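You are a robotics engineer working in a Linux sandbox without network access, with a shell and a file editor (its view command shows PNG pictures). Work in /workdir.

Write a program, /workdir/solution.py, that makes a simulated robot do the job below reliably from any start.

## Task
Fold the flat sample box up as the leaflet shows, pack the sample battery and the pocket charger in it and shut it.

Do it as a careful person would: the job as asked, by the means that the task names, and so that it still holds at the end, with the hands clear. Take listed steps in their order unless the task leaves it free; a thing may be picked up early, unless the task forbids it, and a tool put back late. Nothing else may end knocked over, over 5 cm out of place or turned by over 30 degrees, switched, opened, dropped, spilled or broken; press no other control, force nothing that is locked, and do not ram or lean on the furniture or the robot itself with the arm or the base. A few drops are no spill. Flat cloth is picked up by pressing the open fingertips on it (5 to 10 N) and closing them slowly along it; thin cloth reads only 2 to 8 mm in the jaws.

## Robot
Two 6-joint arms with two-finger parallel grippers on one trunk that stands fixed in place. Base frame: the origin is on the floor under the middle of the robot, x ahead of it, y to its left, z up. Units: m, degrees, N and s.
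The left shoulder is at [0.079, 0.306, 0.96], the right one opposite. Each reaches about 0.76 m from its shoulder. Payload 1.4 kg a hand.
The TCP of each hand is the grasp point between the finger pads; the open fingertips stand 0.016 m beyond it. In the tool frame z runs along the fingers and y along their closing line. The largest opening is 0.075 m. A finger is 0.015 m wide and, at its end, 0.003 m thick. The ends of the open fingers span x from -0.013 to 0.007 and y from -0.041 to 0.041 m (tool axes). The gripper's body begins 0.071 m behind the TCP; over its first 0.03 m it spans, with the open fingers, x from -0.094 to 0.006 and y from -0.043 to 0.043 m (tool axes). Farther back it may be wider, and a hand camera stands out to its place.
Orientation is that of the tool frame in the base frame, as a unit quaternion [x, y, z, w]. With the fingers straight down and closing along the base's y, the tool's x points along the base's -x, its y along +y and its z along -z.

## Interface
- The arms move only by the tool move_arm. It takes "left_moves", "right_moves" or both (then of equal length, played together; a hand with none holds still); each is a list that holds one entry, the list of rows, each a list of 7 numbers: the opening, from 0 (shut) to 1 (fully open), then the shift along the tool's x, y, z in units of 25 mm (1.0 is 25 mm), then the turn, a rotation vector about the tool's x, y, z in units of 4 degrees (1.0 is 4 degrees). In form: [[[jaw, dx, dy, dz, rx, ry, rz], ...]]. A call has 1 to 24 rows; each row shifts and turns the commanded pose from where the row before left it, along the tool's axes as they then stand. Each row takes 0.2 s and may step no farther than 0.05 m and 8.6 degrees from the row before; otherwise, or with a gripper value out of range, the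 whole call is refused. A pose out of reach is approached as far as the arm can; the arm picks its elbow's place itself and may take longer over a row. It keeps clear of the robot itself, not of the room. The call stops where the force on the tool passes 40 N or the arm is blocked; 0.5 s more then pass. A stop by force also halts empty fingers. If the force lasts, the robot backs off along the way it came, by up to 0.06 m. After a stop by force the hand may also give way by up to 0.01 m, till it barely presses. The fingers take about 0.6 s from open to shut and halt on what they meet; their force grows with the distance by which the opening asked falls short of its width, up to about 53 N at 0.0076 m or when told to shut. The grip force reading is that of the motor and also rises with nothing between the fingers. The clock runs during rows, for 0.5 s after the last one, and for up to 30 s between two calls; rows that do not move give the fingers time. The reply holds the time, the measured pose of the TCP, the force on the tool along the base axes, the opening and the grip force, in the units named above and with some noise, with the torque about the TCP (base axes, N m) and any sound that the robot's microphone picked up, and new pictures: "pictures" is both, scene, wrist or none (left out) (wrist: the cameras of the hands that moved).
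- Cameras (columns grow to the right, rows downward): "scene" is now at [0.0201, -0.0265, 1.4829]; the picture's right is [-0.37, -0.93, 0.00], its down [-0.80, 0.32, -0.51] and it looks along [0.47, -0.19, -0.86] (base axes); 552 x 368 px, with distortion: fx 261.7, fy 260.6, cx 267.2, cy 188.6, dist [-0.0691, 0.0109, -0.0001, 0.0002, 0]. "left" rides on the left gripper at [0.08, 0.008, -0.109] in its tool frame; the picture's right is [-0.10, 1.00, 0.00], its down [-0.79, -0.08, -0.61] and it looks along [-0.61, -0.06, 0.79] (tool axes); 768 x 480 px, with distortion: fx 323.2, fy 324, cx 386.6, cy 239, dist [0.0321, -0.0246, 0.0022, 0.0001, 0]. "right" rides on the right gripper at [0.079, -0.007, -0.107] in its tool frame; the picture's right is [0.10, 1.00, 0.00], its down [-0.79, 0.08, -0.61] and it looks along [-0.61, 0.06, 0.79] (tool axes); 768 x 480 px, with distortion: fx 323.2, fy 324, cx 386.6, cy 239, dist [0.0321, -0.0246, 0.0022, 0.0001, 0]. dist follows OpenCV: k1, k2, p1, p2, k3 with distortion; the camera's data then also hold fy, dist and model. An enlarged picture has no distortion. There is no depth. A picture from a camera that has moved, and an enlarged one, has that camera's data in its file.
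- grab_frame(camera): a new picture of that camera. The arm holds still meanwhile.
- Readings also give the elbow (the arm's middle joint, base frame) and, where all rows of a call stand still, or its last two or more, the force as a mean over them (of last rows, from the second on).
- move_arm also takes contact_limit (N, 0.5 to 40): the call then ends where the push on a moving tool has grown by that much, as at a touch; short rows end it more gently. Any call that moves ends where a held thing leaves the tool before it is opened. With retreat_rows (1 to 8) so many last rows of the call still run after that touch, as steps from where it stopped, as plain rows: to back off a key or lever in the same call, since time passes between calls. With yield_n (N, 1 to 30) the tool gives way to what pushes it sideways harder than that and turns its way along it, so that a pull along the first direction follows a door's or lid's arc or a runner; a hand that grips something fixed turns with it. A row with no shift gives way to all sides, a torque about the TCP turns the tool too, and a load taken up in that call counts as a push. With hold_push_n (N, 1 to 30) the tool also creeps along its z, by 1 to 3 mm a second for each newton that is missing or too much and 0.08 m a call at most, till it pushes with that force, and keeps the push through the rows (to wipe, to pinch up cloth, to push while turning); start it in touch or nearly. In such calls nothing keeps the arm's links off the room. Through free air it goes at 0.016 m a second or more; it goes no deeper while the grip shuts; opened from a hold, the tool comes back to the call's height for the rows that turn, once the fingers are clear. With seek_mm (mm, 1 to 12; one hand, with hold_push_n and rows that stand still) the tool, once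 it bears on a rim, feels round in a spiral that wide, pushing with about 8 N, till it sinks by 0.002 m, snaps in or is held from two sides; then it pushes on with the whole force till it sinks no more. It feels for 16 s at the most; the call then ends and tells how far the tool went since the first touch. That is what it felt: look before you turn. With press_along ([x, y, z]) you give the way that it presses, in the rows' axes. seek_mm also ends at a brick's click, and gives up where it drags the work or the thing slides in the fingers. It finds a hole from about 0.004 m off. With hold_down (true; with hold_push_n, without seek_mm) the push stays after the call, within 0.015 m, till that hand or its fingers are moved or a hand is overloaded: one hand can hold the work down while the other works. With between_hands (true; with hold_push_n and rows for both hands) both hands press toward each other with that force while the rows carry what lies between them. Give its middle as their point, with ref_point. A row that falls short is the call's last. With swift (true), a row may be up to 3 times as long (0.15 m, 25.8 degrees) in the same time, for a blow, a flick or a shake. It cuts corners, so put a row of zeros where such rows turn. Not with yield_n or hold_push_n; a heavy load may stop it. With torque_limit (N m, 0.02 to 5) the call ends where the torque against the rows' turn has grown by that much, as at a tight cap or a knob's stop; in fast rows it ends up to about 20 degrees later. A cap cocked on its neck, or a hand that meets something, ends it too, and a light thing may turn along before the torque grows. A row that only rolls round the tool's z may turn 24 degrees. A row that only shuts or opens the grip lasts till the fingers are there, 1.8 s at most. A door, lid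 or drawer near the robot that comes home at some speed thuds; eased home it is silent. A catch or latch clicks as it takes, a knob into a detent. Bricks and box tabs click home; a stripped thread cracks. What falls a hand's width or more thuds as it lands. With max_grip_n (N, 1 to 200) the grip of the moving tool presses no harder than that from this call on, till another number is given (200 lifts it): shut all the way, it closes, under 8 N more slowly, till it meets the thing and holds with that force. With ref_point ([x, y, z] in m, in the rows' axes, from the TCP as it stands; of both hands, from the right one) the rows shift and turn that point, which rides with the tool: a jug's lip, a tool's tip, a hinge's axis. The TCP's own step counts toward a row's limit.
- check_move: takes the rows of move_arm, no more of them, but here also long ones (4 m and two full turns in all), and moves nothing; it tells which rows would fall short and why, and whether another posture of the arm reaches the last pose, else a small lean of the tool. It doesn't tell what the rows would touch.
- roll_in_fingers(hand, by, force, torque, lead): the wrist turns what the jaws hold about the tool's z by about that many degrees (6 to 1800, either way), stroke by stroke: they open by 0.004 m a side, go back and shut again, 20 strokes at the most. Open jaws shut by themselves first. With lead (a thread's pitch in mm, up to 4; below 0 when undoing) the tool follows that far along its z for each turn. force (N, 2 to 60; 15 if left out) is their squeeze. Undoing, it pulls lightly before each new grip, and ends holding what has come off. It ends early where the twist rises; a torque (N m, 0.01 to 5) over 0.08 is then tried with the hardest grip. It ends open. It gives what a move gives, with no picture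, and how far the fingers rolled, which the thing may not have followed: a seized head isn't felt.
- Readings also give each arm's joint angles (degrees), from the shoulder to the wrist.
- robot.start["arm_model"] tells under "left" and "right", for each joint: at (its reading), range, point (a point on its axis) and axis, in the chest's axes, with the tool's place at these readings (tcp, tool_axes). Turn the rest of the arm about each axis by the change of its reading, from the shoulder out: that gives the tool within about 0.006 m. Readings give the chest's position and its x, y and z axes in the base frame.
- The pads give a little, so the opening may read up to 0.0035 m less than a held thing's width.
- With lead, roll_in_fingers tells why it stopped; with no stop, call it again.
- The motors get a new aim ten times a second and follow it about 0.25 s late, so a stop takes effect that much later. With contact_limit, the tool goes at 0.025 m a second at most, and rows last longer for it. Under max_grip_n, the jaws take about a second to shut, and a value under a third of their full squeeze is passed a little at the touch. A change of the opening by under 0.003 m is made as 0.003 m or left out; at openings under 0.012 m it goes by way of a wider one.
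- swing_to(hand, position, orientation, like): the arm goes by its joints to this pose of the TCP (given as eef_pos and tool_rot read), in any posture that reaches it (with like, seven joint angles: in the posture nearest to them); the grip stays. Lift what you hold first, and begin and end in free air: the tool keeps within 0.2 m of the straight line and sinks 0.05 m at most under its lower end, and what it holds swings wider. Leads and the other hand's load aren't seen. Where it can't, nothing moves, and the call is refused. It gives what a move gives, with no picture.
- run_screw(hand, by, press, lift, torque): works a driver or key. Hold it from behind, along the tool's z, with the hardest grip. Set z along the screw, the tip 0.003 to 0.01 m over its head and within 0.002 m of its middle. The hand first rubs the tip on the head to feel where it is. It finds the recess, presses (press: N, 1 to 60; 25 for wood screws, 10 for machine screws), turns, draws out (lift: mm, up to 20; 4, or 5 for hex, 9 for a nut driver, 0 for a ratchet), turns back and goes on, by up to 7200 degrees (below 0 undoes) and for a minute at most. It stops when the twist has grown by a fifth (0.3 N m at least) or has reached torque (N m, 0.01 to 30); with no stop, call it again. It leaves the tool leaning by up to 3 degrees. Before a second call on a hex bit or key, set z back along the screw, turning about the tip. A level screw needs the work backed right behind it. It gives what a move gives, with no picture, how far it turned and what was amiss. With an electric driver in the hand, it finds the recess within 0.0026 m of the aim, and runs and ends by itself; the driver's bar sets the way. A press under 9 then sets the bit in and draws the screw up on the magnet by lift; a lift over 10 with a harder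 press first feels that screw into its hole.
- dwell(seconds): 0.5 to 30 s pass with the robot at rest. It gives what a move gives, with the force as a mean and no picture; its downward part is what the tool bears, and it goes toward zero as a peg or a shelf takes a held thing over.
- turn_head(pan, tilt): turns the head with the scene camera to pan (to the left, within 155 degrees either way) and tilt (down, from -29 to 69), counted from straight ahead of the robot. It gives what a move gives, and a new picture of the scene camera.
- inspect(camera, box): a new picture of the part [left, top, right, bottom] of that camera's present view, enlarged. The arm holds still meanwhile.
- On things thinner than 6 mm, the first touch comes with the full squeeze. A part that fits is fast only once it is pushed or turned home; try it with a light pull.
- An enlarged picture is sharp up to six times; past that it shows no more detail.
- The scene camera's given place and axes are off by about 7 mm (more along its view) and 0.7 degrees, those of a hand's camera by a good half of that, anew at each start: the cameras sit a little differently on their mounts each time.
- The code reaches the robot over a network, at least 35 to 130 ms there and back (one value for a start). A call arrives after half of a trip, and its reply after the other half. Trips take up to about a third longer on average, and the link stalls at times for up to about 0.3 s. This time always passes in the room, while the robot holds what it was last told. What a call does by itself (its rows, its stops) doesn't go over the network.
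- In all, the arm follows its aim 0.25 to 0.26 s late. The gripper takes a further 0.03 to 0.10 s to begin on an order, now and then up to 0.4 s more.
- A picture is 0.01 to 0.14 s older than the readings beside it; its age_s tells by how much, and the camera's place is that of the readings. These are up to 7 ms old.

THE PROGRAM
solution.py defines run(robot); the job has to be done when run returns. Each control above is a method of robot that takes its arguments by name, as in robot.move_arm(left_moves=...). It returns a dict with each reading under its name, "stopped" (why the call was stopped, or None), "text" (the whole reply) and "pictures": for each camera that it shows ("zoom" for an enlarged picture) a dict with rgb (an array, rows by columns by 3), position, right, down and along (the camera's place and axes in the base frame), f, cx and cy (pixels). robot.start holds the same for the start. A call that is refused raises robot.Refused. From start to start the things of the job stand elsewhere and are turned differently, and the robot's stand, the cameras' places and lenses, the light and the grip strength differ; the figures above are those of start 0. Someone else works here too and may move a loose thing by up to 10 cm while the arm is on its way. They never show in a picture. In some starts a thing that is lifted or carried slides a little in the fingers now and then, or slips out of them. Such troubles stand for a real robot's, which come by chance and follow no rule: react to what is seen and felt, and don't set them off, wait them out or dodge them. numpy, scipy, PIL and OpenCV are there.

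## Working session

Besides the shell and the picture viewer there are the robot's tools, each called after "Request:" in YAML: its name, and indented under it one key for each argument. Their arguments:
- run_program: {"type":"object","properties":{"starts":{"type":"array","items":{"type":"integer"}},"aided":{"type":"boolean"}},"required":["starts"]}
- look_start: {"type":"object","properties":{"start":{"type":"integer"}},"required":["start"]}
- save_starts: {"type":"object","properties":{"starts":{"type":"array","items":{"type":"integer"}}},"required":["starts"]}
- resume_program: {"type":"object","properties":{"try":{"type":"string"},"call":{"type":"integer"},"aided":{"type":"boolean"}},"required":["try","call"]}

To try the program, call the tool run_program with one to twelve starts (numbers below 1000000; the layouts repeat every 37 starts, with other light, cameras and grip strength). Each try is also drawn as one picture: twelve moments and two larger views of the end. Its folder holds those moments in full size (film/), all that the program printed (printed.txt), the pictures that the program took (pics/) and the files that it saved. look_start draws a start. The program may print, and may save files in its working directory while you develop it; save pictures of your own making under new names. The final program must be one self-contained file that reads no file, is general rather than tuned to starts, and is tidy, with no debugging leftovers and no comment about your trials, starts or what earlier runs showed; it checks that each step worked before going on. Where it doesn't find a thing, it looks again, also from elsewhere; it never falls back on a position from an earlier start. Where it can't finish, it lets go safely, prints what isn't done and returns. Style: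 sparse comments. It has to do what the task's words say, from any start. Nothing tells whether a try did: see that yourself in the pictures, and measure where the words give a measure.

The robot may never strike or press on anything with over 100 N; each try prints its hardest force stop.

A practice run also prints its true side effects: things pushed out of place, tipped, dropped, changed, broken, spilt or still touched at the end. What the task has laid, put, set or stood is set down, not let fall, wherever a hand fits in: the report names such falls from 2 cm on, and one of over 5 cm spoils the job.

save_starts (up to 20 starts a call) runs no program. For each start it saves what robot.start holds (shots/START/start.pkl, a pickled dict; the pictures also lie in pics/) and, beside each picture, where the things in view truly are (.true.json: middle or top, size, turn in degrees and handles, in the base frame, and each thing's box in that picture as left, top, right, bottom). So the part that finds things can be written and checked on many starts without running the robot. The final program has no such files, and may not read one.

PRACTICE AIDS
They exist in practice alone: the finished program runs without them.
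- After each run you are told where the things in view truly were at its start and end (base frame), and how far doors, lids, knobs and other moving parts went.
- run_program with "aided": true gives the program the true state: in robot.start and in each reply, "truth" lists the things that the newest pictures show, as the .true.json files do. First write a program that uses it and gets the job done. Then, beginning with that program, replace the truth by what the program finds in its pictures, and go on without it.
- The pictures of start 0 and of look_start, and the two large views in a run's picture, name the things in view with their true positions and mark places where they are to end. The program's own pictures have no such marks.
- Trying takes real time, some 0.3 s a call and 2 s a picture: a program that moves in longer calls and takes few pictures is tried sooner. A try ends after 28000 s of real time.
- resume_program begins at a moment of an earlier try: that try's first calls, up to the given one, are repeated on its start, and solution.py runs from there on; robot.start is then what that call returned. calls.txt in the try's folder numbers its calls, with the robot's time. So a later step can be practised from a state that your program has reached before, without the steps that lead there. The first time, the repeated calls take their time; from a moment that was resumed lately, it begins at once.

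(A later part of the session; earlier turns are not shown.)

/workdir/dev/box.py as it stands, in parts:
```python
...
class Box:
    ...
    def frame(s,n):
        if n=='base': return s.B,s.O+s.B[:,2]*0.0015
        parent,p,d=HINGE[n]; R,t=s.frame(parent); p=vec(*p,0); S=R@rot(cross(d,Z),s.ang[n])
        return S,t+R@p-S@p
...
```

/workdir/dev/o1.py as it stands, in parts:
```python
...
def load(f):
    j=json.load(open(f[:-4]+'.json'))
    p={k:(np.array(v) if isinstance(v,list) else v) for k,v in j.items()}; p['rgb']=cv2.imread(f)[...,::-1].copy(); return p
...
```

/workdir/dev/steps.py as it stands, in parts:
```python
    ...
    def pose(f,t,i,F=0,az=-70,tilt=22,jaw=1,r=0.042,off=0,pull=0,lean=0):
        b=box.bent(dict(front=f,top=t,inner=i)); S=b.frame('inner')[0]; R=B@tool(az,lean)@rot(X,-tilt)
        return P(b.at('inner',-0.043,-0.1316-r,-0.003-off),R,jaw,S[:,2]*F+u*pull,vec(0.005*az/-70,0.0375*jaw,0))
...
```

View /workdir/pics/s.png

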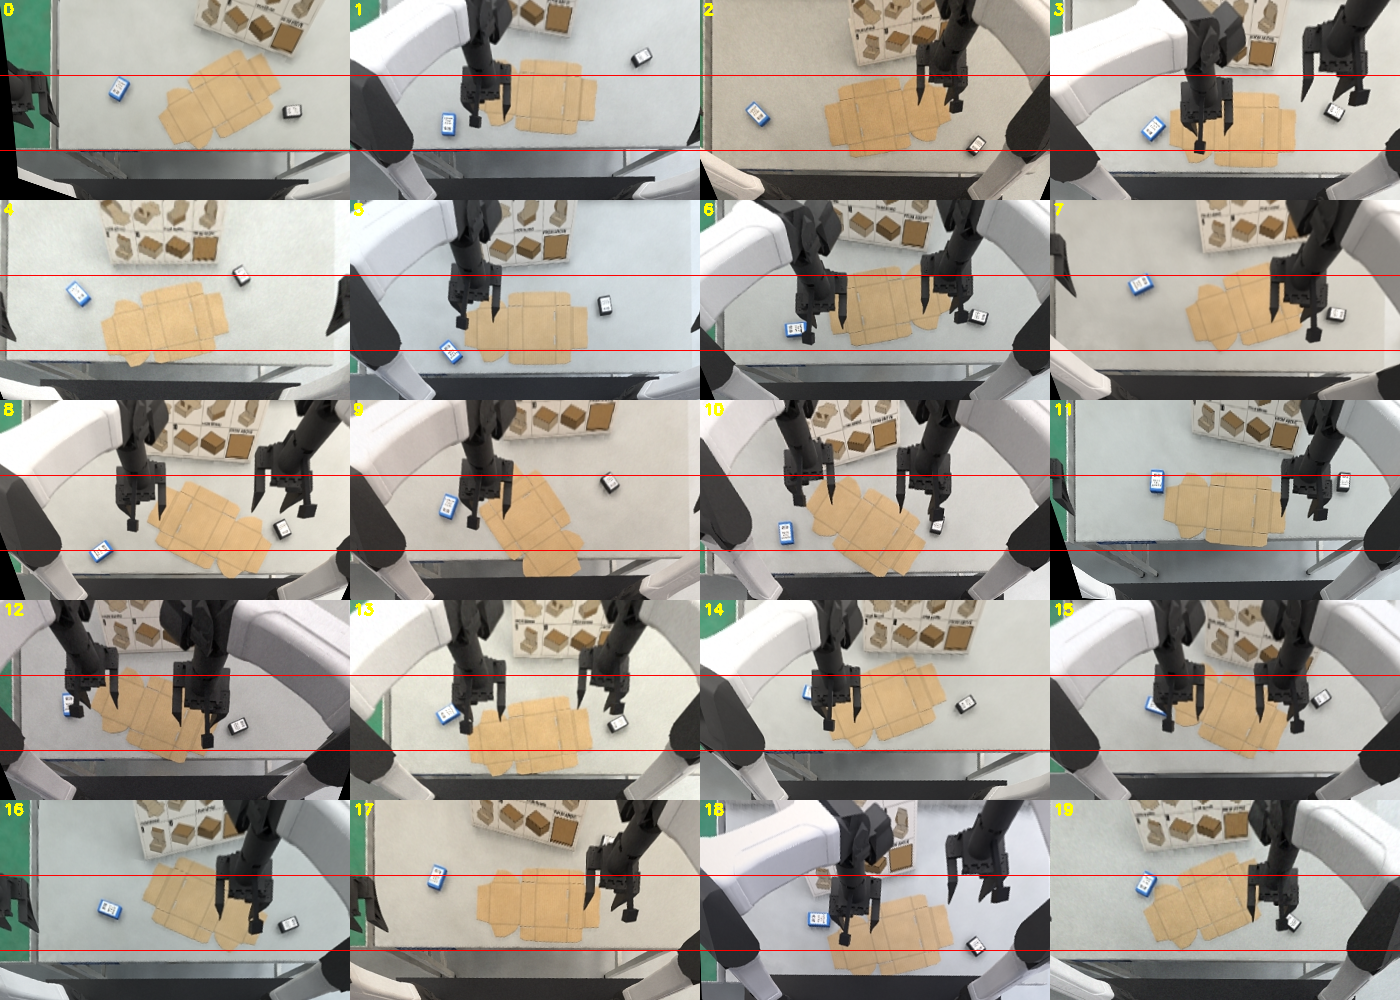

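```bash
mkdir -p /workdir/src && cd /workdir
python3 -c "
import json,glob
for f in ['runs/040_start5/pics/427_zoom','runs/042_start5/pics/511_zoom','runs/039_start5/pics/329_zoom']:
    import cv2; print(cv2.imread(f+'.png').shape, json.load(open(f+'.json')))
"
cat > src/a_arm.py <<'E'
"""Fold the flat sample box, pack the battery and the charger in it, and shut it."""
import copy
import itertools

import cv2
import numpy as np
from scipy.ndimage import map_coordinates
from scipy.spatial.transform import Rotation

X, Y, Z = np.eye(3)
ZERO = np.zeros(3)
TABLE = 0.74
HANDS = ('left', 'right')
OPENING = 0.075
TIP = 0.016 * Z
STIFFNESS = np.array([80, 80, 80, 10, 10, 10.0])


def vec(*values):
    return np.array(values, float)


def unit(v):
    return np.asarray(v, float) / np.linalg.norm(v)


def cross(a, b):
    return np.stack([a[..., 1] * b[..., 2] - a[..., 2] * b[..., 1],
                     a[..., 2] * b[..., 0] - a[..., 0] * b[..., 2],
                     a[..., 0] * b[..., 1] - a[..., 1] * b[..., 0]], -1)


def expm(v):
    return cv2.Rodrigues(np.asarray(v, float))[0]


def logm(R):
    return Rotation.from_matrix(R).as_rotvec()


def rot(axis, degrees):
    return expm(axis * np.radians(degrees))


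def sincos(degrees):
    return np.sin(np.radians(degrees)), np.cos(np.radians(degrees))


def wrap(degrees, period=360):
    return (degrees + period / 2) % period - period / 2


def tool(azimuth, tilt=0, roll=0):
    """Fingers down, the hand's camera looking toward azimuth, fingers tilted that way."""
    return rot(Z, azimuth) @ rot(Y, -tilt) @ np.diag([-1.0, 1, -1]) @ rot(Z, roll)


def tool_axes(x, z):
    return np.c_[x, cross(z, x), z]


class Pose:
    """A place for the fingertips (or the point `at` beside them), and the force they exert."""

    def __init__(self, point, R, jaw=None, force=ZERO, at=ZERO):
        self.tip, self.R, self.jaw, self.force, self.at = point - R @ at, R, jaw, force, at

    def shifted(self, offset):
        return Pose(self.tip + self.R @ self.at + offset, self.R, self.jaw, ZERO, self.at)


# The hand and forearm as balls (x, y, z, radius in mm), each set in its own link's frame.
FINGER = np.array([[0, 1, -5, 4], [-5, 3, -15, 6], [2, 4, -28, 5], [-20, 4, -28, 6], [0, 8, -50, 8],
                   [-20, 8, -50, 9], [-40, 8, -52, 7], [-3, 13, -75, 11], [-30, 13, -75, 13],
                   [-57, 13, -75, 13], [-84, 13, -78, 10]]) / 1e3
GUARD = np.array([[-9, 22, -6, 4], [-61, 8, -30, 3]]) / 1e3
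PALM = np.array([[x, 23, z, 18] for x in (-74, -44, -14) for z in (-107, -135)]
                + [[-96, 24, -77, 5], [-7, 40, -93, 5], [-75, 48, -93, 4], [-45, 4, -169, 29],
                   [-92, 11, -128, 4], [-26, 18, -147, 10], [30, 0, -140, 9], [50, 8, -135, 8],
                   [88, 3, -137, 19]]) / 1e3
WRIST = np.array([[4, 30, 12, 30], [14, 41, -13, 16], [1, 11, -3, 29], [-13, 38, -12, 20]]) / 1e3
LINK = np.array([[-17, -3, 2, 49], [-80, 12, -78, 20], [-66, -6, -62, 39], [-11, 15, -9, 35],
                 [19, 0, 6, 47], [-74, 0, -39, 33]]) / 1e3
FOREARM = np.array([[-47, 0, 21, 39], [-104, 0, 25, 38], [-150, 0, 23, 42],
                    [-196, 0, 21, 55]]) / 1e3
HAND_BALLS = 2 * (len(FINGER) + len(PALM))
SOLID = slice(0, -2 * len(GUARD))


def gap(a, b):
    squares = (a[:, None, :3] ** 2).sum(2) + (b[:, :3] ** 2).sum(1) - 2 * a[:, :3] @ b[:, :3].T
    return (np.sqrt(np.maximum(squares, 0)) - a[:, 3:] - b[:, 3]).min()


def trunk_gap(balls):
    dx, dz = balls[:, 0] - 0.166, balls[:, 2] - 0.868
    outside = np.hypot(np.maximum(dx, 0), np.maximum(dz, 0))
    return (outside + np.minimum(np.maximum(dx, dz), 0) - balls[:, 3]).min()


class Arm:
    """Kinematics of one arm, with the learnt difference between its readings and the truth."""
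    JOINTS = [0, 1, 3, 4, 5, 6]

    def __init__(self, start, name):
        model, chest = start['arm_model'][name], np.array(start['chest position'])
        at, axis, point, limits = (np.array(model[k])[self.JOINTS]
                                   for k in ('at', 'axis', 'point', 'range'))
        self.name, self.side, self.flip = name, 1 if name == 'left' else -1, np.ones(3)
        self.at, self.limits = np.radians(at), np.radians(limits)
        self.axis, self.point = np.array([unit(a) for a in axis]), point + chest
        self.tcp = model['tcp'] + chest
        self.R0 = Rotation.from_matrix(np.array(model['tool_axes']).T).as_matrix()
        self.error = np.zeros(9)  # six joint offsets and a shift of the whole arm
        self.doubt = np.diag([.015, .012, .012, .04, .04, .03, .013, .013, .006]) ** 2
        self.mounts = []
        self.read(start)
        self.command, self.aim, self.jaw = (self.p, self.R), self.q, min(1, self.width / OPENING)

    def mirror(self):
        m = self.flip = vec(1, -1, 1)
        self.side, self.axis, self.point = -self.side, -self.axis * m, self.point * m
        (self.tcp, self.R0), (self.p, self.R), self.command = (
            (p * m, R * np.outer(m, m))
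            for p, R in ((self.tcp, self.R0), (self.p, self.R), self.command))

    def read(self, reply):
        m = self.flip
        self.p = reply[self.name + '_eef_pos'] * m
        self.R = Rotation.from_quat(reply[self.name + '_tool_rot']).as_matrix() * np.outer(m, m)
        self.width = reply[self.name + '_grip_width']
        self.joints = np.array(reply[self.name + '_joint angles'])
        self.q = self.ik(self.p, self.R, np.radians(self.joints[self.JOINTS]))[0]

    def fk(self, q):
        R, t, points, axes = np.eye(3), ZERO, np.empty((6, 3)), np.empty((6, 3))
        for k in range(6):
            points[k], axes[k] = R @ self.point[k] + t, R @ self.axis[k]
            R = R @ expm(self.axis[k] * (q[k] - self.at[k]))
            t = points[k] - R @ self.point[k]
        return R @ self.tcp + t, R @ self.R0, points, axes

    def ik(self, p, R, q):
        for _ in range(25):
            tcp, S, points, axes = self.fk(q)
            miss = np.concatenate([p - tcp, 0.2 * logm(R @ S.T)])
            if miss @ miss < 1e-9:
                break
            J = np.vstack([cross(axes, tcp - points).T, 0.2 * axes.T])
            step = np.linalg.solve(J.T @ J + 1e-5 * np.eye(6), J.T @ miss)
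            q = np.clip(q + step * min(1, 0.4 / np.abs(step).max()), *self.limits.T)
        return q, np.linalg.norm(miss)

    def real(self, q=None):
        p, R = self.fk((self.q if q is None else q) + self.error[:6])[:2]
        return p + R @ TIP + self.error[6:], R

    def solve(self, tip, R, seed=None):
        """The joint readings at which the fingertips truly lie at this pose, and the miss."""
        if seed is None:
            heading = np.arctan2(0.3 - tip[1] * self.side, tip[0] - 0.06)
            seed = np.r_[heading, np.radians([35, 90, 35, 90, 0])]
            roll = logm(self.fk(seed)[1].T @ R)[2] * (self.axis[5] @ self.R0[:, 2])
            seed[5] = np.clip(roll, -1.9, 1.9)
        q, miss = self.ik(tip - R @ TIP - self.error[6:], R, seed + self.error[:6])
        return q - self.error[:6], miss

    def jacobian(self, q, at=ZERO):
        tcp, R, points, axes = self.fk(q + self.error[:6])
        return np.vstack([cross(axes, tcp + R @ (TIP + at) - points).T, axes.T])

    def loaded(self, q, pose):
        """The command under which the soft joints rest at q and exert the pose's force."""
        return q + self.jacobian(q, pose.at)[:3].T @ pose.force / STIFFNESS

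    def felt(self, at=ZERO):
        torque = STIFFNESS * (self.ik(*self.command, self.q)[0] - self.q)
        weight = 1 / vec(1, 1, 1, .12, .12, .12)
        J = self.jacobian(self.q, at)[:3].T
        return np.linalg.lstsq(J * weight[:, None], torque * weight, rcond=None)[0]

    def learn(self, tip, R, noise):
        p, S = self.real()
        H = np.c_[self.jacobian(self.q), np.eye(6)[:, :3]]
        miss = np.r_[tip - p, logm(R @ S.T)]
        spread = H @ self.doubt @ H.T + noise + np.diag([.001] * 3 + [.007] * 3) ** 2
        if miss @ np.linalg.solve(spread, miss) > 60:
            return False
        gain = self.doubt @ H.T @ np.linalg.inv(spread)
        self.error, self.doubt = self.error + gain @ miss, self.doubt - gain @ H @ self.doubt
        return True

    def balls(self, q, jaw, true=True):
        """The arm's body, where it truly is or where the robot believes it to be."""
        p, R, points, axes = self.fk(q + self.error[:6] * true)
        tip, half, M = p + R @ TIP, R[:, 1] * jaw * OPENING / 2, R * [1, -1, 1]
        forearm = cross(unit(points[3] - points[2]), axes[3])
        wrist, link, fore = (np.c_[cross(y, z), y, z] for y, z in
                             ((axes[4], axes[5]), (axes[3], axes[4]), (axes[3], forearm)))
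        parts = ((FINGER, tip + half, R), (FINGER, tip - half, M), (PALM, tip, R), (PALM, tip, M),
                 (WRIST, points[4], wrist), (LINK, points[3], link), (FOREARM, points[3], fore),
                 (GUARD, tip + half, R), (GUARD, tip - half, M))
        centres = np.concatenate([origin + b[:, :3] @ S.T for b, origin, S in parts])
        return np.c_[centres + self.error[6:] * true, np.concatenate([b[:, 3] for b, *_ in parts])]
E
python3 - <<'E'
import pickle,numpy as np
np.set_printoptions(precision=3,suppress=True)
s=pickle.load(open('/workdir/shots/5/start.pkl','rb')); print(s.keys()); print({k:v for k,v in s['pictures']['left'].items() if k!='rgb'})
for h in ('left','right'): print(h,{k:np.array(v).round(3).tolist() for k,v in s['arm_model'][h].items() if k in('axis','range','at')})
E
```

```text
(372, 552, 3) {'position': [0.0247, -0.0, 1.4824], 'right': [0.0001, -1.0, 0.0], 'down': [-0.8667, -0.0001, -0.4989], 'along': [0.4989, 0.0001, -0.8667], 'f': 928.4, 'cx': 258.0, 'cy': 198.2, 'age_s': 0.048}
(372, 552, 3) {'position': [0.0247, -0.0, 1.4824], 'right': [0.0001, -1.0, 0.0], 'down': [-0.8667, -0.0001, -0.4989], 'along': [0.4989, 0.0001, -0.8667], 'f': 1279.0, 'cx': 216.8, 'cy': 133.4, 'age_s': 0.048}
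(372, 552, 3) {'position': [0.0247, -0.0, 1.4824], 'right': [0.0002, -1.0, 0.0], 'down': [-0.8667, -0.0001, -0.4989], 'along': [0.4989, 0.0001, -0.8667], 'f': 1134.7, 'cx': 192.3, 'cy': 118.4, 'age_s': 0.04}
dict_keys(['stopped', 'text', 't', 'left_eef_pos', 'left_tool_rot', 'left_contact_force', 'left_torque', 'left_grip_width', 'left_finger_force', 'left_joint angles', 'left_elbow', 'right_eef_pos', 'right_tool_rot', 'right_contact_force', 'right_torque', 'right_grip_width', 'right_finger_force', 'right_joint angles', 'right_elbow', 'chest position', 'chest axes', 'head pan, tilt', 'pictures', 'arm_model'])
{'position': array([0.227, 0.139, 1.06 ]), 'right': array([0.1  , 0.995, 0.001]), 'down': array([ 0.778, -0.078,  0.624]), 'along': array([ 0.621, -0.062, -0.782]), 'f': 323.2, 'cx': 386.6, 'cy': 239.0, 'fy': 324.0, 'dist': array([ 0.032, -0.025,  0.002,  0.   ,  0.   ]), 'model': 'radial', 'age_s': 0.017}
left {'at': [29.93, 13.88, 0.0, 95.06, 70.3, 90.34, 29.9], 'range': [[-148.0, 173.0], [-88.0, 118.0], [0.0, 0.0], [2.0, 175.0], [-88.0, 88.0], [2.0, 178.0], [-118.0, 118.0]], 'axis': [[0.0, 0.0, -1.0], [0.499, 0.867, 0.0], [0.0, 0.0, 0.0], [0.499, 0.867, 0.0], [0.499, 0.867, 0.0], [0.867, -0.499, 0.013], [-0.014, 0.002, 1.0]]}
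right {'at': [-36.47, 4.61, 0.0, 97.39, 77.42, 90.11, -36.46], 'range': [[-148.0, 173.0], [-88.0, 118.0], [0.0, 0.0], [2.0, 175.0], [-88.0, 88.0], [2.0, 178.0], [-118.0, 118.0]], 'axis': [[0.0, 0.0, 1.0], [0.594, 0.804, 0.0], [0.0, 0.0, 0.0], [0.594, 0.804, 0.0], [0.594, 0.804, 0.0], [-0.804, 0.594, -0.01], [0.007, -0.008, -1.0]]}
```

```bash
cd /workdir; ls; ls dev src
```

```text
dev
mk
pics
runs
shots
solution.py
src
start0
dev:
L.py
aid.py
an1.py
an10.py
an2.py
an3.py
an4.py
an5.py
an6.py
an7.py
an8.py
an9.py
box.py
cal_fit.pkl
core.py
dry.py
e1.py
e10.py
e11.py
e12.py
e13.py
e14.py
e15.py
e16.py
e17.py
e18.py
e19.py
e2.py
e20.py
e21.py
e3.py
e4.py
e5.py
e6.py
e7.py
e8.py
e9.py
geo.py
lib0.py
lib1.py
meet.pkl
meetF.pkl
meetx.pkl
o1.py
o10.py
o11.py
o12.py
o13.py
o14.py
o15.py
o2.py
o3.py
o4.py
o5.py
o6.py
o7.py
o8.py
o9.py
plan.py
rect.py
s1.py
sheet.py
steps.py
sup.pkl
t1.py
v1.py
vis0.py

src:
a_arm.py
```

```bash
cd /workdir; cat src/a_arm.py
```

```text
"""Fold the flat sample box, pack the battery and the charger in it, and shut it."""
import copy
import itertools

import cv2
import numpy as np
from scipy.ndimage import map_coordinates
from scipy.spatial.transform import Rotation

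X, Y, Z = np.eye(3)
ZERO = np.zeros(3)
TABLE = 0.74
HANDS = ('left', 'right')
OPENING = 0.075
TIP = 0.016 * Z
STIFFNESS = np.array([80, 80, 80, 10, 10, 10.0])


def vec(*values):
    return np.array(values, float)


def unit(v):
    return np.asarray(v, float) / np.linalg.norm(v)


def cross(a, b):
    return np.stack([a[..., 1] * b[..., 2] - a[..., 2] * b[..., 1],
                     a[..., 2] * b[..., 0] - a[..., 0] * b[..., 2],
                     a[..., 0] * b[..., 1] - a[..., 1] * b[..., 0]], -1)


def expm(v):
    return cv2.Rodrigues(np.asarray(v, float))[0]


def logm(R):
    return Rotation.from_matrix(R).as_rotvec()


def rot(axis, degrees):
    return expm(axis * np.radians(degrees))


def sincos(degrees):
    return np.sin(np.radians(degrees)), np.cos(np.radians(degrees))


def wrap(degrees, period=360):
    return (degrees + period / 2) % period - period / 2


def tool(azimuth, tilt=0, roll=0):
    """Fingers down, the hand's camera looking toward azimuth, fingers tilted that way."""
    return rot(Z, azimuth) @ rot(Y, -tilt) @ np.diag([-1.0, 1, -1]) @ rot(Z, roll)


def tool_axes(x, z):
    return np.c_[x, cross(z, x), z]


class Pose:
    """A place for the fingertips (or the point `at` beside them), and the force they exert."""

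    def __init__(self, point, R, jaw=None, force=ZERO, at=ZERO):
        self.tip, self.R, self.jaw, self.force, self.at = point - R @ at, R, jaw, force, at

    def shifted(self, offset):
        return Pose(self.tip + self.R @ self.at + offset, self.R, self.jaw, ZERO, self.at)


# The hand and forearm as balls (x, y, z, radius in mm), each set in its own link's frame.
FINGER = np.array([[0, 1, -5, 4], [-5, 3, -15, 6], [2, 4, -28, 5], [-20, 4, -28, 6], [0, 8, -50, 8],
                   [-20, 8, -50, 9], [-40, 8, -52, 7], [-3, 13, -75, 11], [-30, 13, -75, 13],
                   [-57, 13, -75, 13], [-84, 13, -78, 10]]) / 1e3
GUARD = np.array([[-9, 22, -6, 4], [-61, 8, -30, 3]]) / 1e3
PALM = np.array([[x, 23, z, 18] for x in (-74, -44, -14) for z in (-107, -135)]
                + [[-96, 24, -77, 5], [-7, 40, -93, 5], [-75, 48, -93, 4], [-45, 4, -169, 29],
                   [-92, 11, -128, 4], [-26, 18, -147, 10], [30, 0, -140, 9], [50, 8, -135, 8],
                   [88, 3, -137, 19]]) / 1e3
WRIST = np.array([[4, 30, 12, 30], [14, 41, -13, 16], [1, 11, -3, 29], [-13, 38, -12, 20]]) / 1e3
LINK = np.array([[-17, -3, 2, 49], [-80, 12, -78, 20], [-66, -6, -62, 39], [-11, 15, -9, 35],
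                 [19, 0, 6, 47], [-74, 0, -39, 33]]) / 1e3
FOREARM = np.array([[-47, 0, 21, 39], [-104, 0, 25, 38], [-150, 0, 23, 42],
                    [-196, 0, 21, 55]]) / 1e3
HAND_BALLS = 2 * (len(FINGER) + len(PALM))
SOLID = slice(0, -2 * len(GUARD))


def gap(a, b):
    squares = (a[:, None, :3] ** 2).sum(2) + (b[:, :3] ** 2).sum(1) - 2 * a[:, :3] @ b[:, :3].T
    return (np.sqrt(np.maximum(squares, 0)) - a[:, 3:] - b[:, 3]).min()


def trunk_gap(balls):
    dx, dz = balls[:, 0] - 0.166, balls[:, 2] - 0.868
    outside = np.hypot(np.maximum(dx, 0), np.maximum(dz, 0))
    return (outside + np.minimum(np.maximum(dx, dz), 0) - balls[:, 3]).min()


class Arm:
    """Kinematics of one arm, with the learnt difference between its readings and the truth."""
    JOINTS = [0, 1, 3, 4, 5, 6]

    def __init__(self, start, name):
        model, chest = start['arm_model'][name], np.array(start['chest position'])
        at, axis, point, limits = (np.array(model[k])[self.JOINTS]
                                   for k in ('at', 'axis', 'point', 'range'))
        self.name, self.side, self.flip = name, 1 if name == 'left' else -1, np.ones(3)
        self.at, self.limits = np.radians(at), np.radians(limits)
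        self.axis, self.point = np.array([unit(a) for a in axis]), point + chest
        self.tcp = model['tcp'] + chest
        self.R0 = Rotation.from_matrix(np.array(model['tool_axes']).T).as_matrix()
        self.error = np.zeros(9)  # six joint offsets and a shift of the whole arm
        self.doubt = np.diag([.015, .012, .012, .04, .04, .03, .013, .013, .006]) ** 2
        self.mounts = []
        self.read(start)
        self.command, self.aim, self.jaw = (self.p, self.R), self.q, min(1, self.width / OPENING)

    def mirror(self):
        m = self.flip = vec(1, -1, 1)
        self.side, self.axis, self.point = -self.side, -self.axis * m, self.point * m
        (self.tcp, self.R0), (self.p, self.R), self.command = (
            (p * m, R * np.outer(m, m))
            for p, R in ((self.tcp, self.R0), (self.p, self.R), self.command))

    def read(self, reply):
        m = self.flip
        self.p = reply[self.name + '_eef_pos'] * m
        self.R = Rotation.from_quat(reply[self.name + '_tool_rot']).as_matrix() * np.outer(m, m)
        self.width = reply[self.name + '_grip_width']
        self.joints = np.array(reply[self.name + '_joint angles'])
        self.q = self.ik(self.p, self.R, np.radians(self.joints[self.JOINTS]))[0]

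    def fk(self, q):
        R, t, points, axes = np.eye(3), ZERO, np.empty((6, 3)), np.empty((6, 3))
        for k in range(6):
            points[k], axes[k] = R @ self.point[k] + t, R @ self.axis[k]
            R = R @ expm(self.axis[k] * (q[k] - self.at[k]))
            t = points[k] - R @ self.point[k]
        return R @ self.tcp + t, R @ self.R0, points, axes

    def ik(self, p, R, q):
        for _ in range(25):
            tcp, S, points, axes = self.fk(q)
            miss = np.concatenate([p - tcp, 0.2 * logm(R @ S.T)])
            if miss @ miss < 1e-9:
                break
            J = np.vstack([cross(axes, tcp - points).T, 0.2 * axes.T])
            step = np.linalg.solve(J.T @ J + 1e-5 * np.eye(6), J.T @ miss)
            q = np.clip(q + step * min(1, 0.4 / np.abs(step).max()), *self.limits.T)
        return q, np.linalg.norm(miss)

    def real(self, q=None):
        p, R = self.fk((self.q if q is None else q) + self.error[:6])[:2]
        return p + R @ TIP + self.error[6:], R

    def solve(self, tip, R, seed=None):
        """The joint readings at which the fingertips truly lie at this pose, and the miss."""
        if seed is None:
            heading = np.arctan2(0.3 - tip[1] * self.side, tip[0] - 0.06)
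            seed = np.r_[heading, np.radians([35, 90, 35, 90, 0])]
            roll = logm(self.fk(seed)[1].T @ R)[2] * (self.axis[5] @ self.R0[:, 2])
            seed[5] = np.clip(roll, -1.9, 1.9)
        q, miss = self.ik(tip - R @ TIP - self.error[6:], R, seed + self.error[:6])
        return q - self.error[:6], miss

    def jacobian(self, q, at=ZERO):
        tcp, R, points, axes = self.fk(q + self.error[:6])
        return np.vstack([cross(axes, tcp + R @ (TIP + at) - points).T, axes.T])

    def loaded(self, q, pose):
        """The command under which the soft joints rest at q and exert the pose's force."""
        return q + self.jacobian(q, pose.at)[:3].T @ pose.force / STIFFNESS

    def felt(self, at=ZERO):
        torque = STIFFNESS * (self.ik(*self.command, self.q)[0] - self.q)
        weight = 1 / vec(1, 1, 1, .12, .12, .12)
        J = self.jacobian(self.q, at)[:3].T
        return np.linalg.lstsq(J * weight[:, None], torque * weight, rcond=None)[0]

    def learn(self, tip, R, noise):
        p, S = self.real()
        H = np.c_[self.jacobian(self.q), np.eye(6)[:, :3]]
        miss = np.r_[tip - p, logm(R @ S.T)]
        spread = H @ self.doubt @ H.T + noise + np.diag([.001] * 3 + [.007] * 3) ** 2
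        if miss @ np.linalg.solve(spread, miss) > 60:
            return False
        gain = self.doubt @ H.T @ np.linalg.inv(spread)
        self.error, self.doubt = self.error + gain @ miss, self.doubt - gain @ H @ self.doubt
        return True

    def balls(self, q, jaw, true=True):
        """The arm's body, where it truly is or where the robot believes it to be."""
        p, R, points, axes = self.fk(q + self.error[:6] * true)
        tip, half, M = p + R @ TIP, R[:, 1] * jaw * OPENING / 2, R * [1, -1, 1]
        forearm = cross(unit(points[3] - points[2]), axes[3])
        wrist, link, fore = (np.c_[cross(y, z), y, z] for y, z in
                             ((axes[4], axes[5]), (axes[3], axes[4]), (axes[3], forearm)))
        parts = ((FINGER, tip + half, R), (FINGER, tip - half, M), (PALM, tip, R), (PALM, tip, M),
                 (WRIST, points[4], wrist), (LINK, points[3], link), (FOREARM, points[3], fore),
                 (GUARD, tip + half, R), (GUARD, tip - half, M))
        centres = np.concatenate([origin + b[:, :3] @ S.T for b, origin, S in parts])
        return np.c_[centres + self.error[6:] * true, np.concatenate([b[:, 3] for b, *_ in parts])]
```

```bash
cd /workdir; cat dev/core.py
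```

```text
import numpy as np
import cv2
from scipy.ndimage import map_coordinates
from scipy.spatial.transform import Rotation as Rot
np.set_printoptions(precision=4,suppress=True,linewidth=200)
X,Y,Z=np.eye(3)
TABLE=0.74
DOWN=np.diag([-1.,1,-1])
KP=np.array([80,80,80,10,10,10.])
TIP=np.array([0,0,0.016])
HANDS=('left','right')
def vec(*a): return np.array(a,float)
def unit(v): return np.asarray(v,float)/np.linalg.norm(v)
def expm(v): return cv2.Rodrigues(np.asarray(v,float))[0]
def logm(R): return Rot.from_matrix(R).as_rotvec()
def rot(axis,deg): return expm(unit(axis)*np.radians(deg))
def sc(a): return np.sin(np.radians(a)),np.cos(np.radians(a))
def tool(az,tilt=0,roll=0): return rot(Z,az)@rot(Y,-tilt)@DOWN@rot(Z,roll)
def cross(a,b):
    a,b=np.asarray(a),np.asarray(b)
    return np.stack([a[...,1]*b[...,2]-a[...,2]*b[...,1],a[...,2]*b[...,0]-a[...,0]*b[...,2],a[...,0]*b[...,1]-a[...,1]*b[...,0]],-1)
def project(pic,P):
    d=np.asarray(P,float)-pic['position']; z=np.maximum(d@pic['along'],1e-3); x=d@pic['right']/z; y=d@pic['down']/z
    k1,k2,p1,p2,k3=pic.get('dist',[0]*5); r=x*x+y*y; k=1+k1*r+k2*r*r+k3*r**3
    return np.stack([pic['cx']+pic['f']*(x*k+2*p1*x*y+p2*(r+2*x*x)),pic['cy']+pic.get('fy',pic['f'])*(y*k+p1*(r+2*y*y)+2*p2*x*y)],-1)
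class Arm:
    IDX=[0,1,3,4,5,6]
    def __init__(s,start,name):
        m=start['arm_model'][name]; i=s.IDX; s.name=name; s.side=1 if name=='left' else -1
        chest=vec(0,0,0.96)
        s.at=np.radians(np.array(m['at'])[i]); s.axis=np.array([unit(a) for a in np.array(m['axis'])[i]])
        s.point=np.array(m['point'])[i]+chest; s.lim=np.radians(np.array(m['range'])[i])
        s.tcp=np.array(m['tcp'])+chest; s.R0=Rot.from_matrix(np.array(m['tool_axes']).T).as_matrix()
        s.err=np.zeros(9); s.cov=np.diag([.012,.012,.012,.04,.04,.015,.008,.008,.005])**2; s.eye=np.zeros(3)
        s.read(start); s.cmd=(s.p,s.R); s.jaw=min(1,s.width/0.075); s.aim=s.q
    def read(s,r):
        s.p=np.array(r[s.name+'_eef_pos']); s.R=Rot.from_quat(r[s.name+'_tool_rot']).as_matrix(); s.width=r[s.name+'_grip_width']
        s.q=s.ik(s.p,s.R,np.radians(np.array(r[s.name+'_joint angles'])[s.IDX]))[0]
    def fk(s,q):
        R=np.eye(3);t=np.zeros(3);pts=np.empty((6,3));ax=np.empty((6,3))
        for k in range(6):
            pts[k]=R@s.point[k]+t;ax[k]=R@s.axis[k]
            R=R@expm(s.axis[k]*(q[k]-s.at[k])); t=pts[k]-R@s.point[k]
        return R@s.tcp+t,R@s.R0,pts,ax
    def ik(s,p,R,q,it=40):
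        for _ in range(it):
            a,S,pts,ax=s.fk(q); e=np.r_[p-a,0.2*logm(R@S.T)]
            if e@e<1e-9: break
            J=np.r_[cross(ax,a-pts).T,0.2*ax.T]
            d=np.linalg.solve(J.T@J+1e-5*np.eye(6),J.T@e)
            q=np.clip(q+d*min(1,0.4/np.abs(d).max()),s.lim[:,0],s.lim[:,1])
        return q,np.linalg.norm(e)
    def real(s,q=None):
        p,R,pts,ax=s.fk((s.q if q is None else q)+s.err[:6])
        return p+R@TIP+s.err[6:],R
    def solve(s,tip,R,seed=None):
        if seed is None:
            az=np.arctan2(0.3-tip[1]*s.side,tip[0]-0.06); seed=np.r_[az,np.radians([35,90,35,90,0])]
            turn=logm(s.fk(seed)[1].T@R)[2]*(s.axis[5]@s.R0[:,2]); seed[5]=np.clip(turn,-1.9,1.9)
        q,e=s.ik(tip-R@TIP-s.err[6:],R,seed)
        return q-s.err[:6],e
    def jac(s,q,at):
        a,S,pts,ax=s.fk(q+s.err[:6]); return np.r_[cross(ax,a+S@(TIP+at)-pts).T,ax.T]
    def felt(s,at=(0,0,0)):
        qc=s.ik(*s.cmd,s.q)[0]; w=1/vec(1,1,1,.12,.12,.12)
        return np.linalg.lstsq(s.jac(s.q,at)[:3].T*w[:,None],KP*(qc-s.q)*w,rcond=None)[0]
    def learn(s,tip,R,C):
        p,S=s.real(); H=np.c_[s.jac(s.q,np.zeros(3)),np.eye(6)[:,:3]]; e=np.r_[tip-p,logm(R@S.T)]
        G=s.cov@H.T@np.linalg.inv(H@s.cov@H.T+C+np.diag([.001]*3+[.007]*3)**2)
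        s.err=s.err+G@e; s.cov=s.cov-G@H@s.cov
        return e
class P:
    def __init__(s,point,R,jaw=None,force=(0,0,0),at=(0,0,0)):
        s.at=np.asarray(at,float); s.tip=np.asarray(point,float)-R@s.at; s.R=R; s.jaw=jaw; s.force=np.asarray(force,float)
class Stop(Exception): pass
class Rig:
    def __init__(s,robot):
        s.robot=robot; s.last=robot.start; s.arm={h:Arm(robot.start,h) for h in HANDS}; s.things=np.zeros((1,3))
    def take(s,r):
        s.last=r
        for a in s.arm.values(): a.read(r)
        return r
    def rows(s,a,way,step,turn):
        p,R=a.cmd; out=[]
        for w in way:
            if isinstance(w,P):
                a.aim,e=a.solve(w.tip,w.R,a.aim)
                if e>0.002: print('UNREACHABLE',a.name,e)
                q=a.aim+a.jac(a.aim,w.at)[:3].T@w.force/KP; jaw=w.jaw
            else: q,jaw=w; a.aim=q
            if jaw is not None: a.jaw=jaw
            t,S,_,_=a.fk(q); rv=logm(R.T@S)
            n=max(1,int(np.ceil(max(np.linalg.norm(t-p)/step,np.degrees(np.linalg.norm(rv))/turn)-1e-9)))
            for i in range(n):
                out.append([a.jaw,*(R.T@(t-p)/n/0.025),*(np.degrees(rv)/n/4)]); R=R@expm(rv/n)
            p,R=t,S
        a.cmd=(p,R)
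        return out
    def go(s,left=None,right=None,step=0.04,turn=8,pictures=None,**kw):
        rows={h:s.rows(s.arm[h],w if isinstance(w,list) else [w],step,turn) for h,w in zip(HANDS,(left,right)) if w}
        n=max(map(len,rows.values()))
        for h in rows: rows[h]+=[[s.arm[h].jaw,0,0,0,0,0,0]]*(n-len(rows[h]))
        for i in range(0,n,24):
            a={h+'_moves':[[[float(v) for v in x] for x in r[i:i+24]]] for h,r in rows.items()}
            if pictures and i+24>=n: a['pictures']=pictures
            r=s.take(s.robot.move_arm(**a,**kw)); bad=False
            for h in rows:
                short=[k for k in r if k.startswith(h+' hand')]
                if short or r['stopped']:
                    print('STOP',h,r['stopped'],[(k,r[k]) for k in short]); a=s.arm[h]; a.cmd=(a.p,a.R); a.aim=a.q; bad=True
            if bad: raise Stop
        return s.last
    def room(s,a,q,w,other):
        A=balls(a,q,w); hand=A[:56]
        d=np.sqrt(np.maximum((hand[:,None,:3]**2).sum(2)+(s.things**2).sum(1)-2*hand[:,:3]@s.things.T,0)).min(1)-hand[:,3]
        return min(gap(A,other)-0.008,trunk_gap(A),(A[:-4,2]-A[:-4,3]).min()-TABLE+0.005,d.min()+0.005)
    def route(s,a,q1,w,other):
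        q0=a.aim; rng=np.random.default_rng(0); ends=[(a.real(q)[0],s.room(a,q,w,other)) for q in (q0,q1)]
        def shifted(q,d):
            p,R=a.real(q); return a.solve(p+d,R,q)[0]
        def slack(path,floor):
            worst=1
            for qa,qb in zip(path,path[1:]):
                for u in np.linspace(0,1,int(np.abs(qb-qa)@[.5,.5,.4,.25,.2,.1]/0.025)+3)[1:-1]:
                    q=qa+(qb-qa)*u; p=a.real(q)[0]
                    worst=min(worst,s.room(a,q,w,other)-min([0.025]+[c-0.002+0.15*np.linalg.norm(p-e) for e,c in ends]))
                    if worst<floor: return worst
            return worst
        def options():
            yield [q0,q1]
            for up in (0.04,0.08,0.13,0.2):
                yield [q0,shifted((q0+q1)/2,Z*up),q1]
                yield [q0,shifted(q0,Z*up),shifted(q1,Z*up),q1]
            for _ in range(150):
                d=lambda:rng.normal(size=3)*0.04+vec(0,0.04*a.side,0.06); via=[shifted(q0,d()),shifted(q1,d())]
                if rng.random()<0.6: via.insert(1,np.clip(shifted((via[0]+via[1])/2,d())+rng.normal(size=6)*0.15,*a.lim.T))
                yield [q0,*via,q1]
        best=(-1,None)
        for path in options():
            c=slack(path,best[0])
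            if c>best[0]: best=(c,path)
            if c>=0: break
        if best[0]<0: print('TIGHT ROUTE',a.name,best[0])
        return [qa+(qb-qa)*u for qa,qb in zip(best[1],best[1][1:]) for u in np.linspace(0,1,int(np.abs(qb-qa).max()/0.12)+2)[1:]]
    def travel(s,pictures=None,**goals):
        for h,w in goals.items():
            a=s.arm[h]; b=s.arm[HANDS[h=='left']]; q,e=a.solve(w.tip,w.R); jaw=a.jaw if w.jaw is None else w.jaw
            if e>0.002: print('UNREACHABLE',h,e)
            s.go(**{h:[(q,jaw) for q in s.route(a,q,max(jaw,a.jaw)*0.075,balls(b,b.aim,b.jaw*0.075))]},step=0.048,turn=8.5,pictures=pictures)
        return s.last
FINGER=np.array([[0,1,-5,4],[-5,3,-15,6],[2,4,-28,5],[-20,4,-28,6],[0,8,-50,8],[-20,8,-50,9],[-40,8,-52,7],[-3,13,-75,11],[-30,13,-75,13],[-57,13,-75,13],[-84,13,-78,10]])/1e3
GUARD=np.array([[-9,22,-6,4],[-61,8,-30,3]])/1e3
PALM=np.array([[x,23,z,18] for x in (-74,-44,-14) for z in (-107,-135)]+[[-96,24,-77,5],[-7,40,-93,5],[-75,48,-93,4],[-45,4,-169,29],[-92,11,-128,4],[-26,18,-147,10],[30,0,-140,9],[50,8,-135,8],[88,3,-137,19]])/1e3
WRIST=np.array([[4,30,12,30],[14,41,-13,16],[1,11,-3,29],[-13,38,-12,20]])/1e3
LINK=np.array([[-17,-3,2,49],[-80,12,-78,20],[-66,-6,-62,39],[-11,15,-9,35],[19,0,6,47],[-74,0,-39,33]])/1e3
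FOREARM=np.array([[-47,0,21,39],[-104,0,25,38],[-150,0,23,42],[-196,0,21,55]])/1e3
def balls(a,q,w=0.0):
    p,R,pts,ax=a.fk(q); t=p+R@TIP; f=unit(pts[3]-pts[2]); M=R*[1,-1,1]
    frame=lambda y,z:np.c_[cross(y,z),y,z]
    parts=((FINGER,t+R[:,1]*w/2,R),(FINGER,t-R[:,1]*w/2,M),(PALM,t,R),(PALM,t,M),(WRIST,pts[4],frame(ax[4],ax[5])),(LINK,pts[3],frame(ax[3],ax[4])),(FOREARM,pts[3],frame(ax[3],cross(f,ax[3]))),(GUARD,t+R[:,1]*w/2,R),(GUARD,t-R[:,1]*w/2,M))
    return np.concatenate([np.c_[o+b[:,:3]@S.T,b[:,3]] for b,o,S in parts])
def gap(A,B): return (np.linalg.norm(A[:,None,:3]-B[None,:,:3],axis=2)-A[:,3:]-B[:,3]).min()
def trunk_gap(B):
    dx=B[:,0]-0.166;dz=B[:,2]-0.868
    return (np.hypot(np.maximum(dx,0),np.maximum(dz,0))+np.minimum(np.maximum(dx,dz),0)-B[:,3]).min()
def table_gap(B): return (B[22:-4,2]-TABLE-B[22:-4,3]).min()
```

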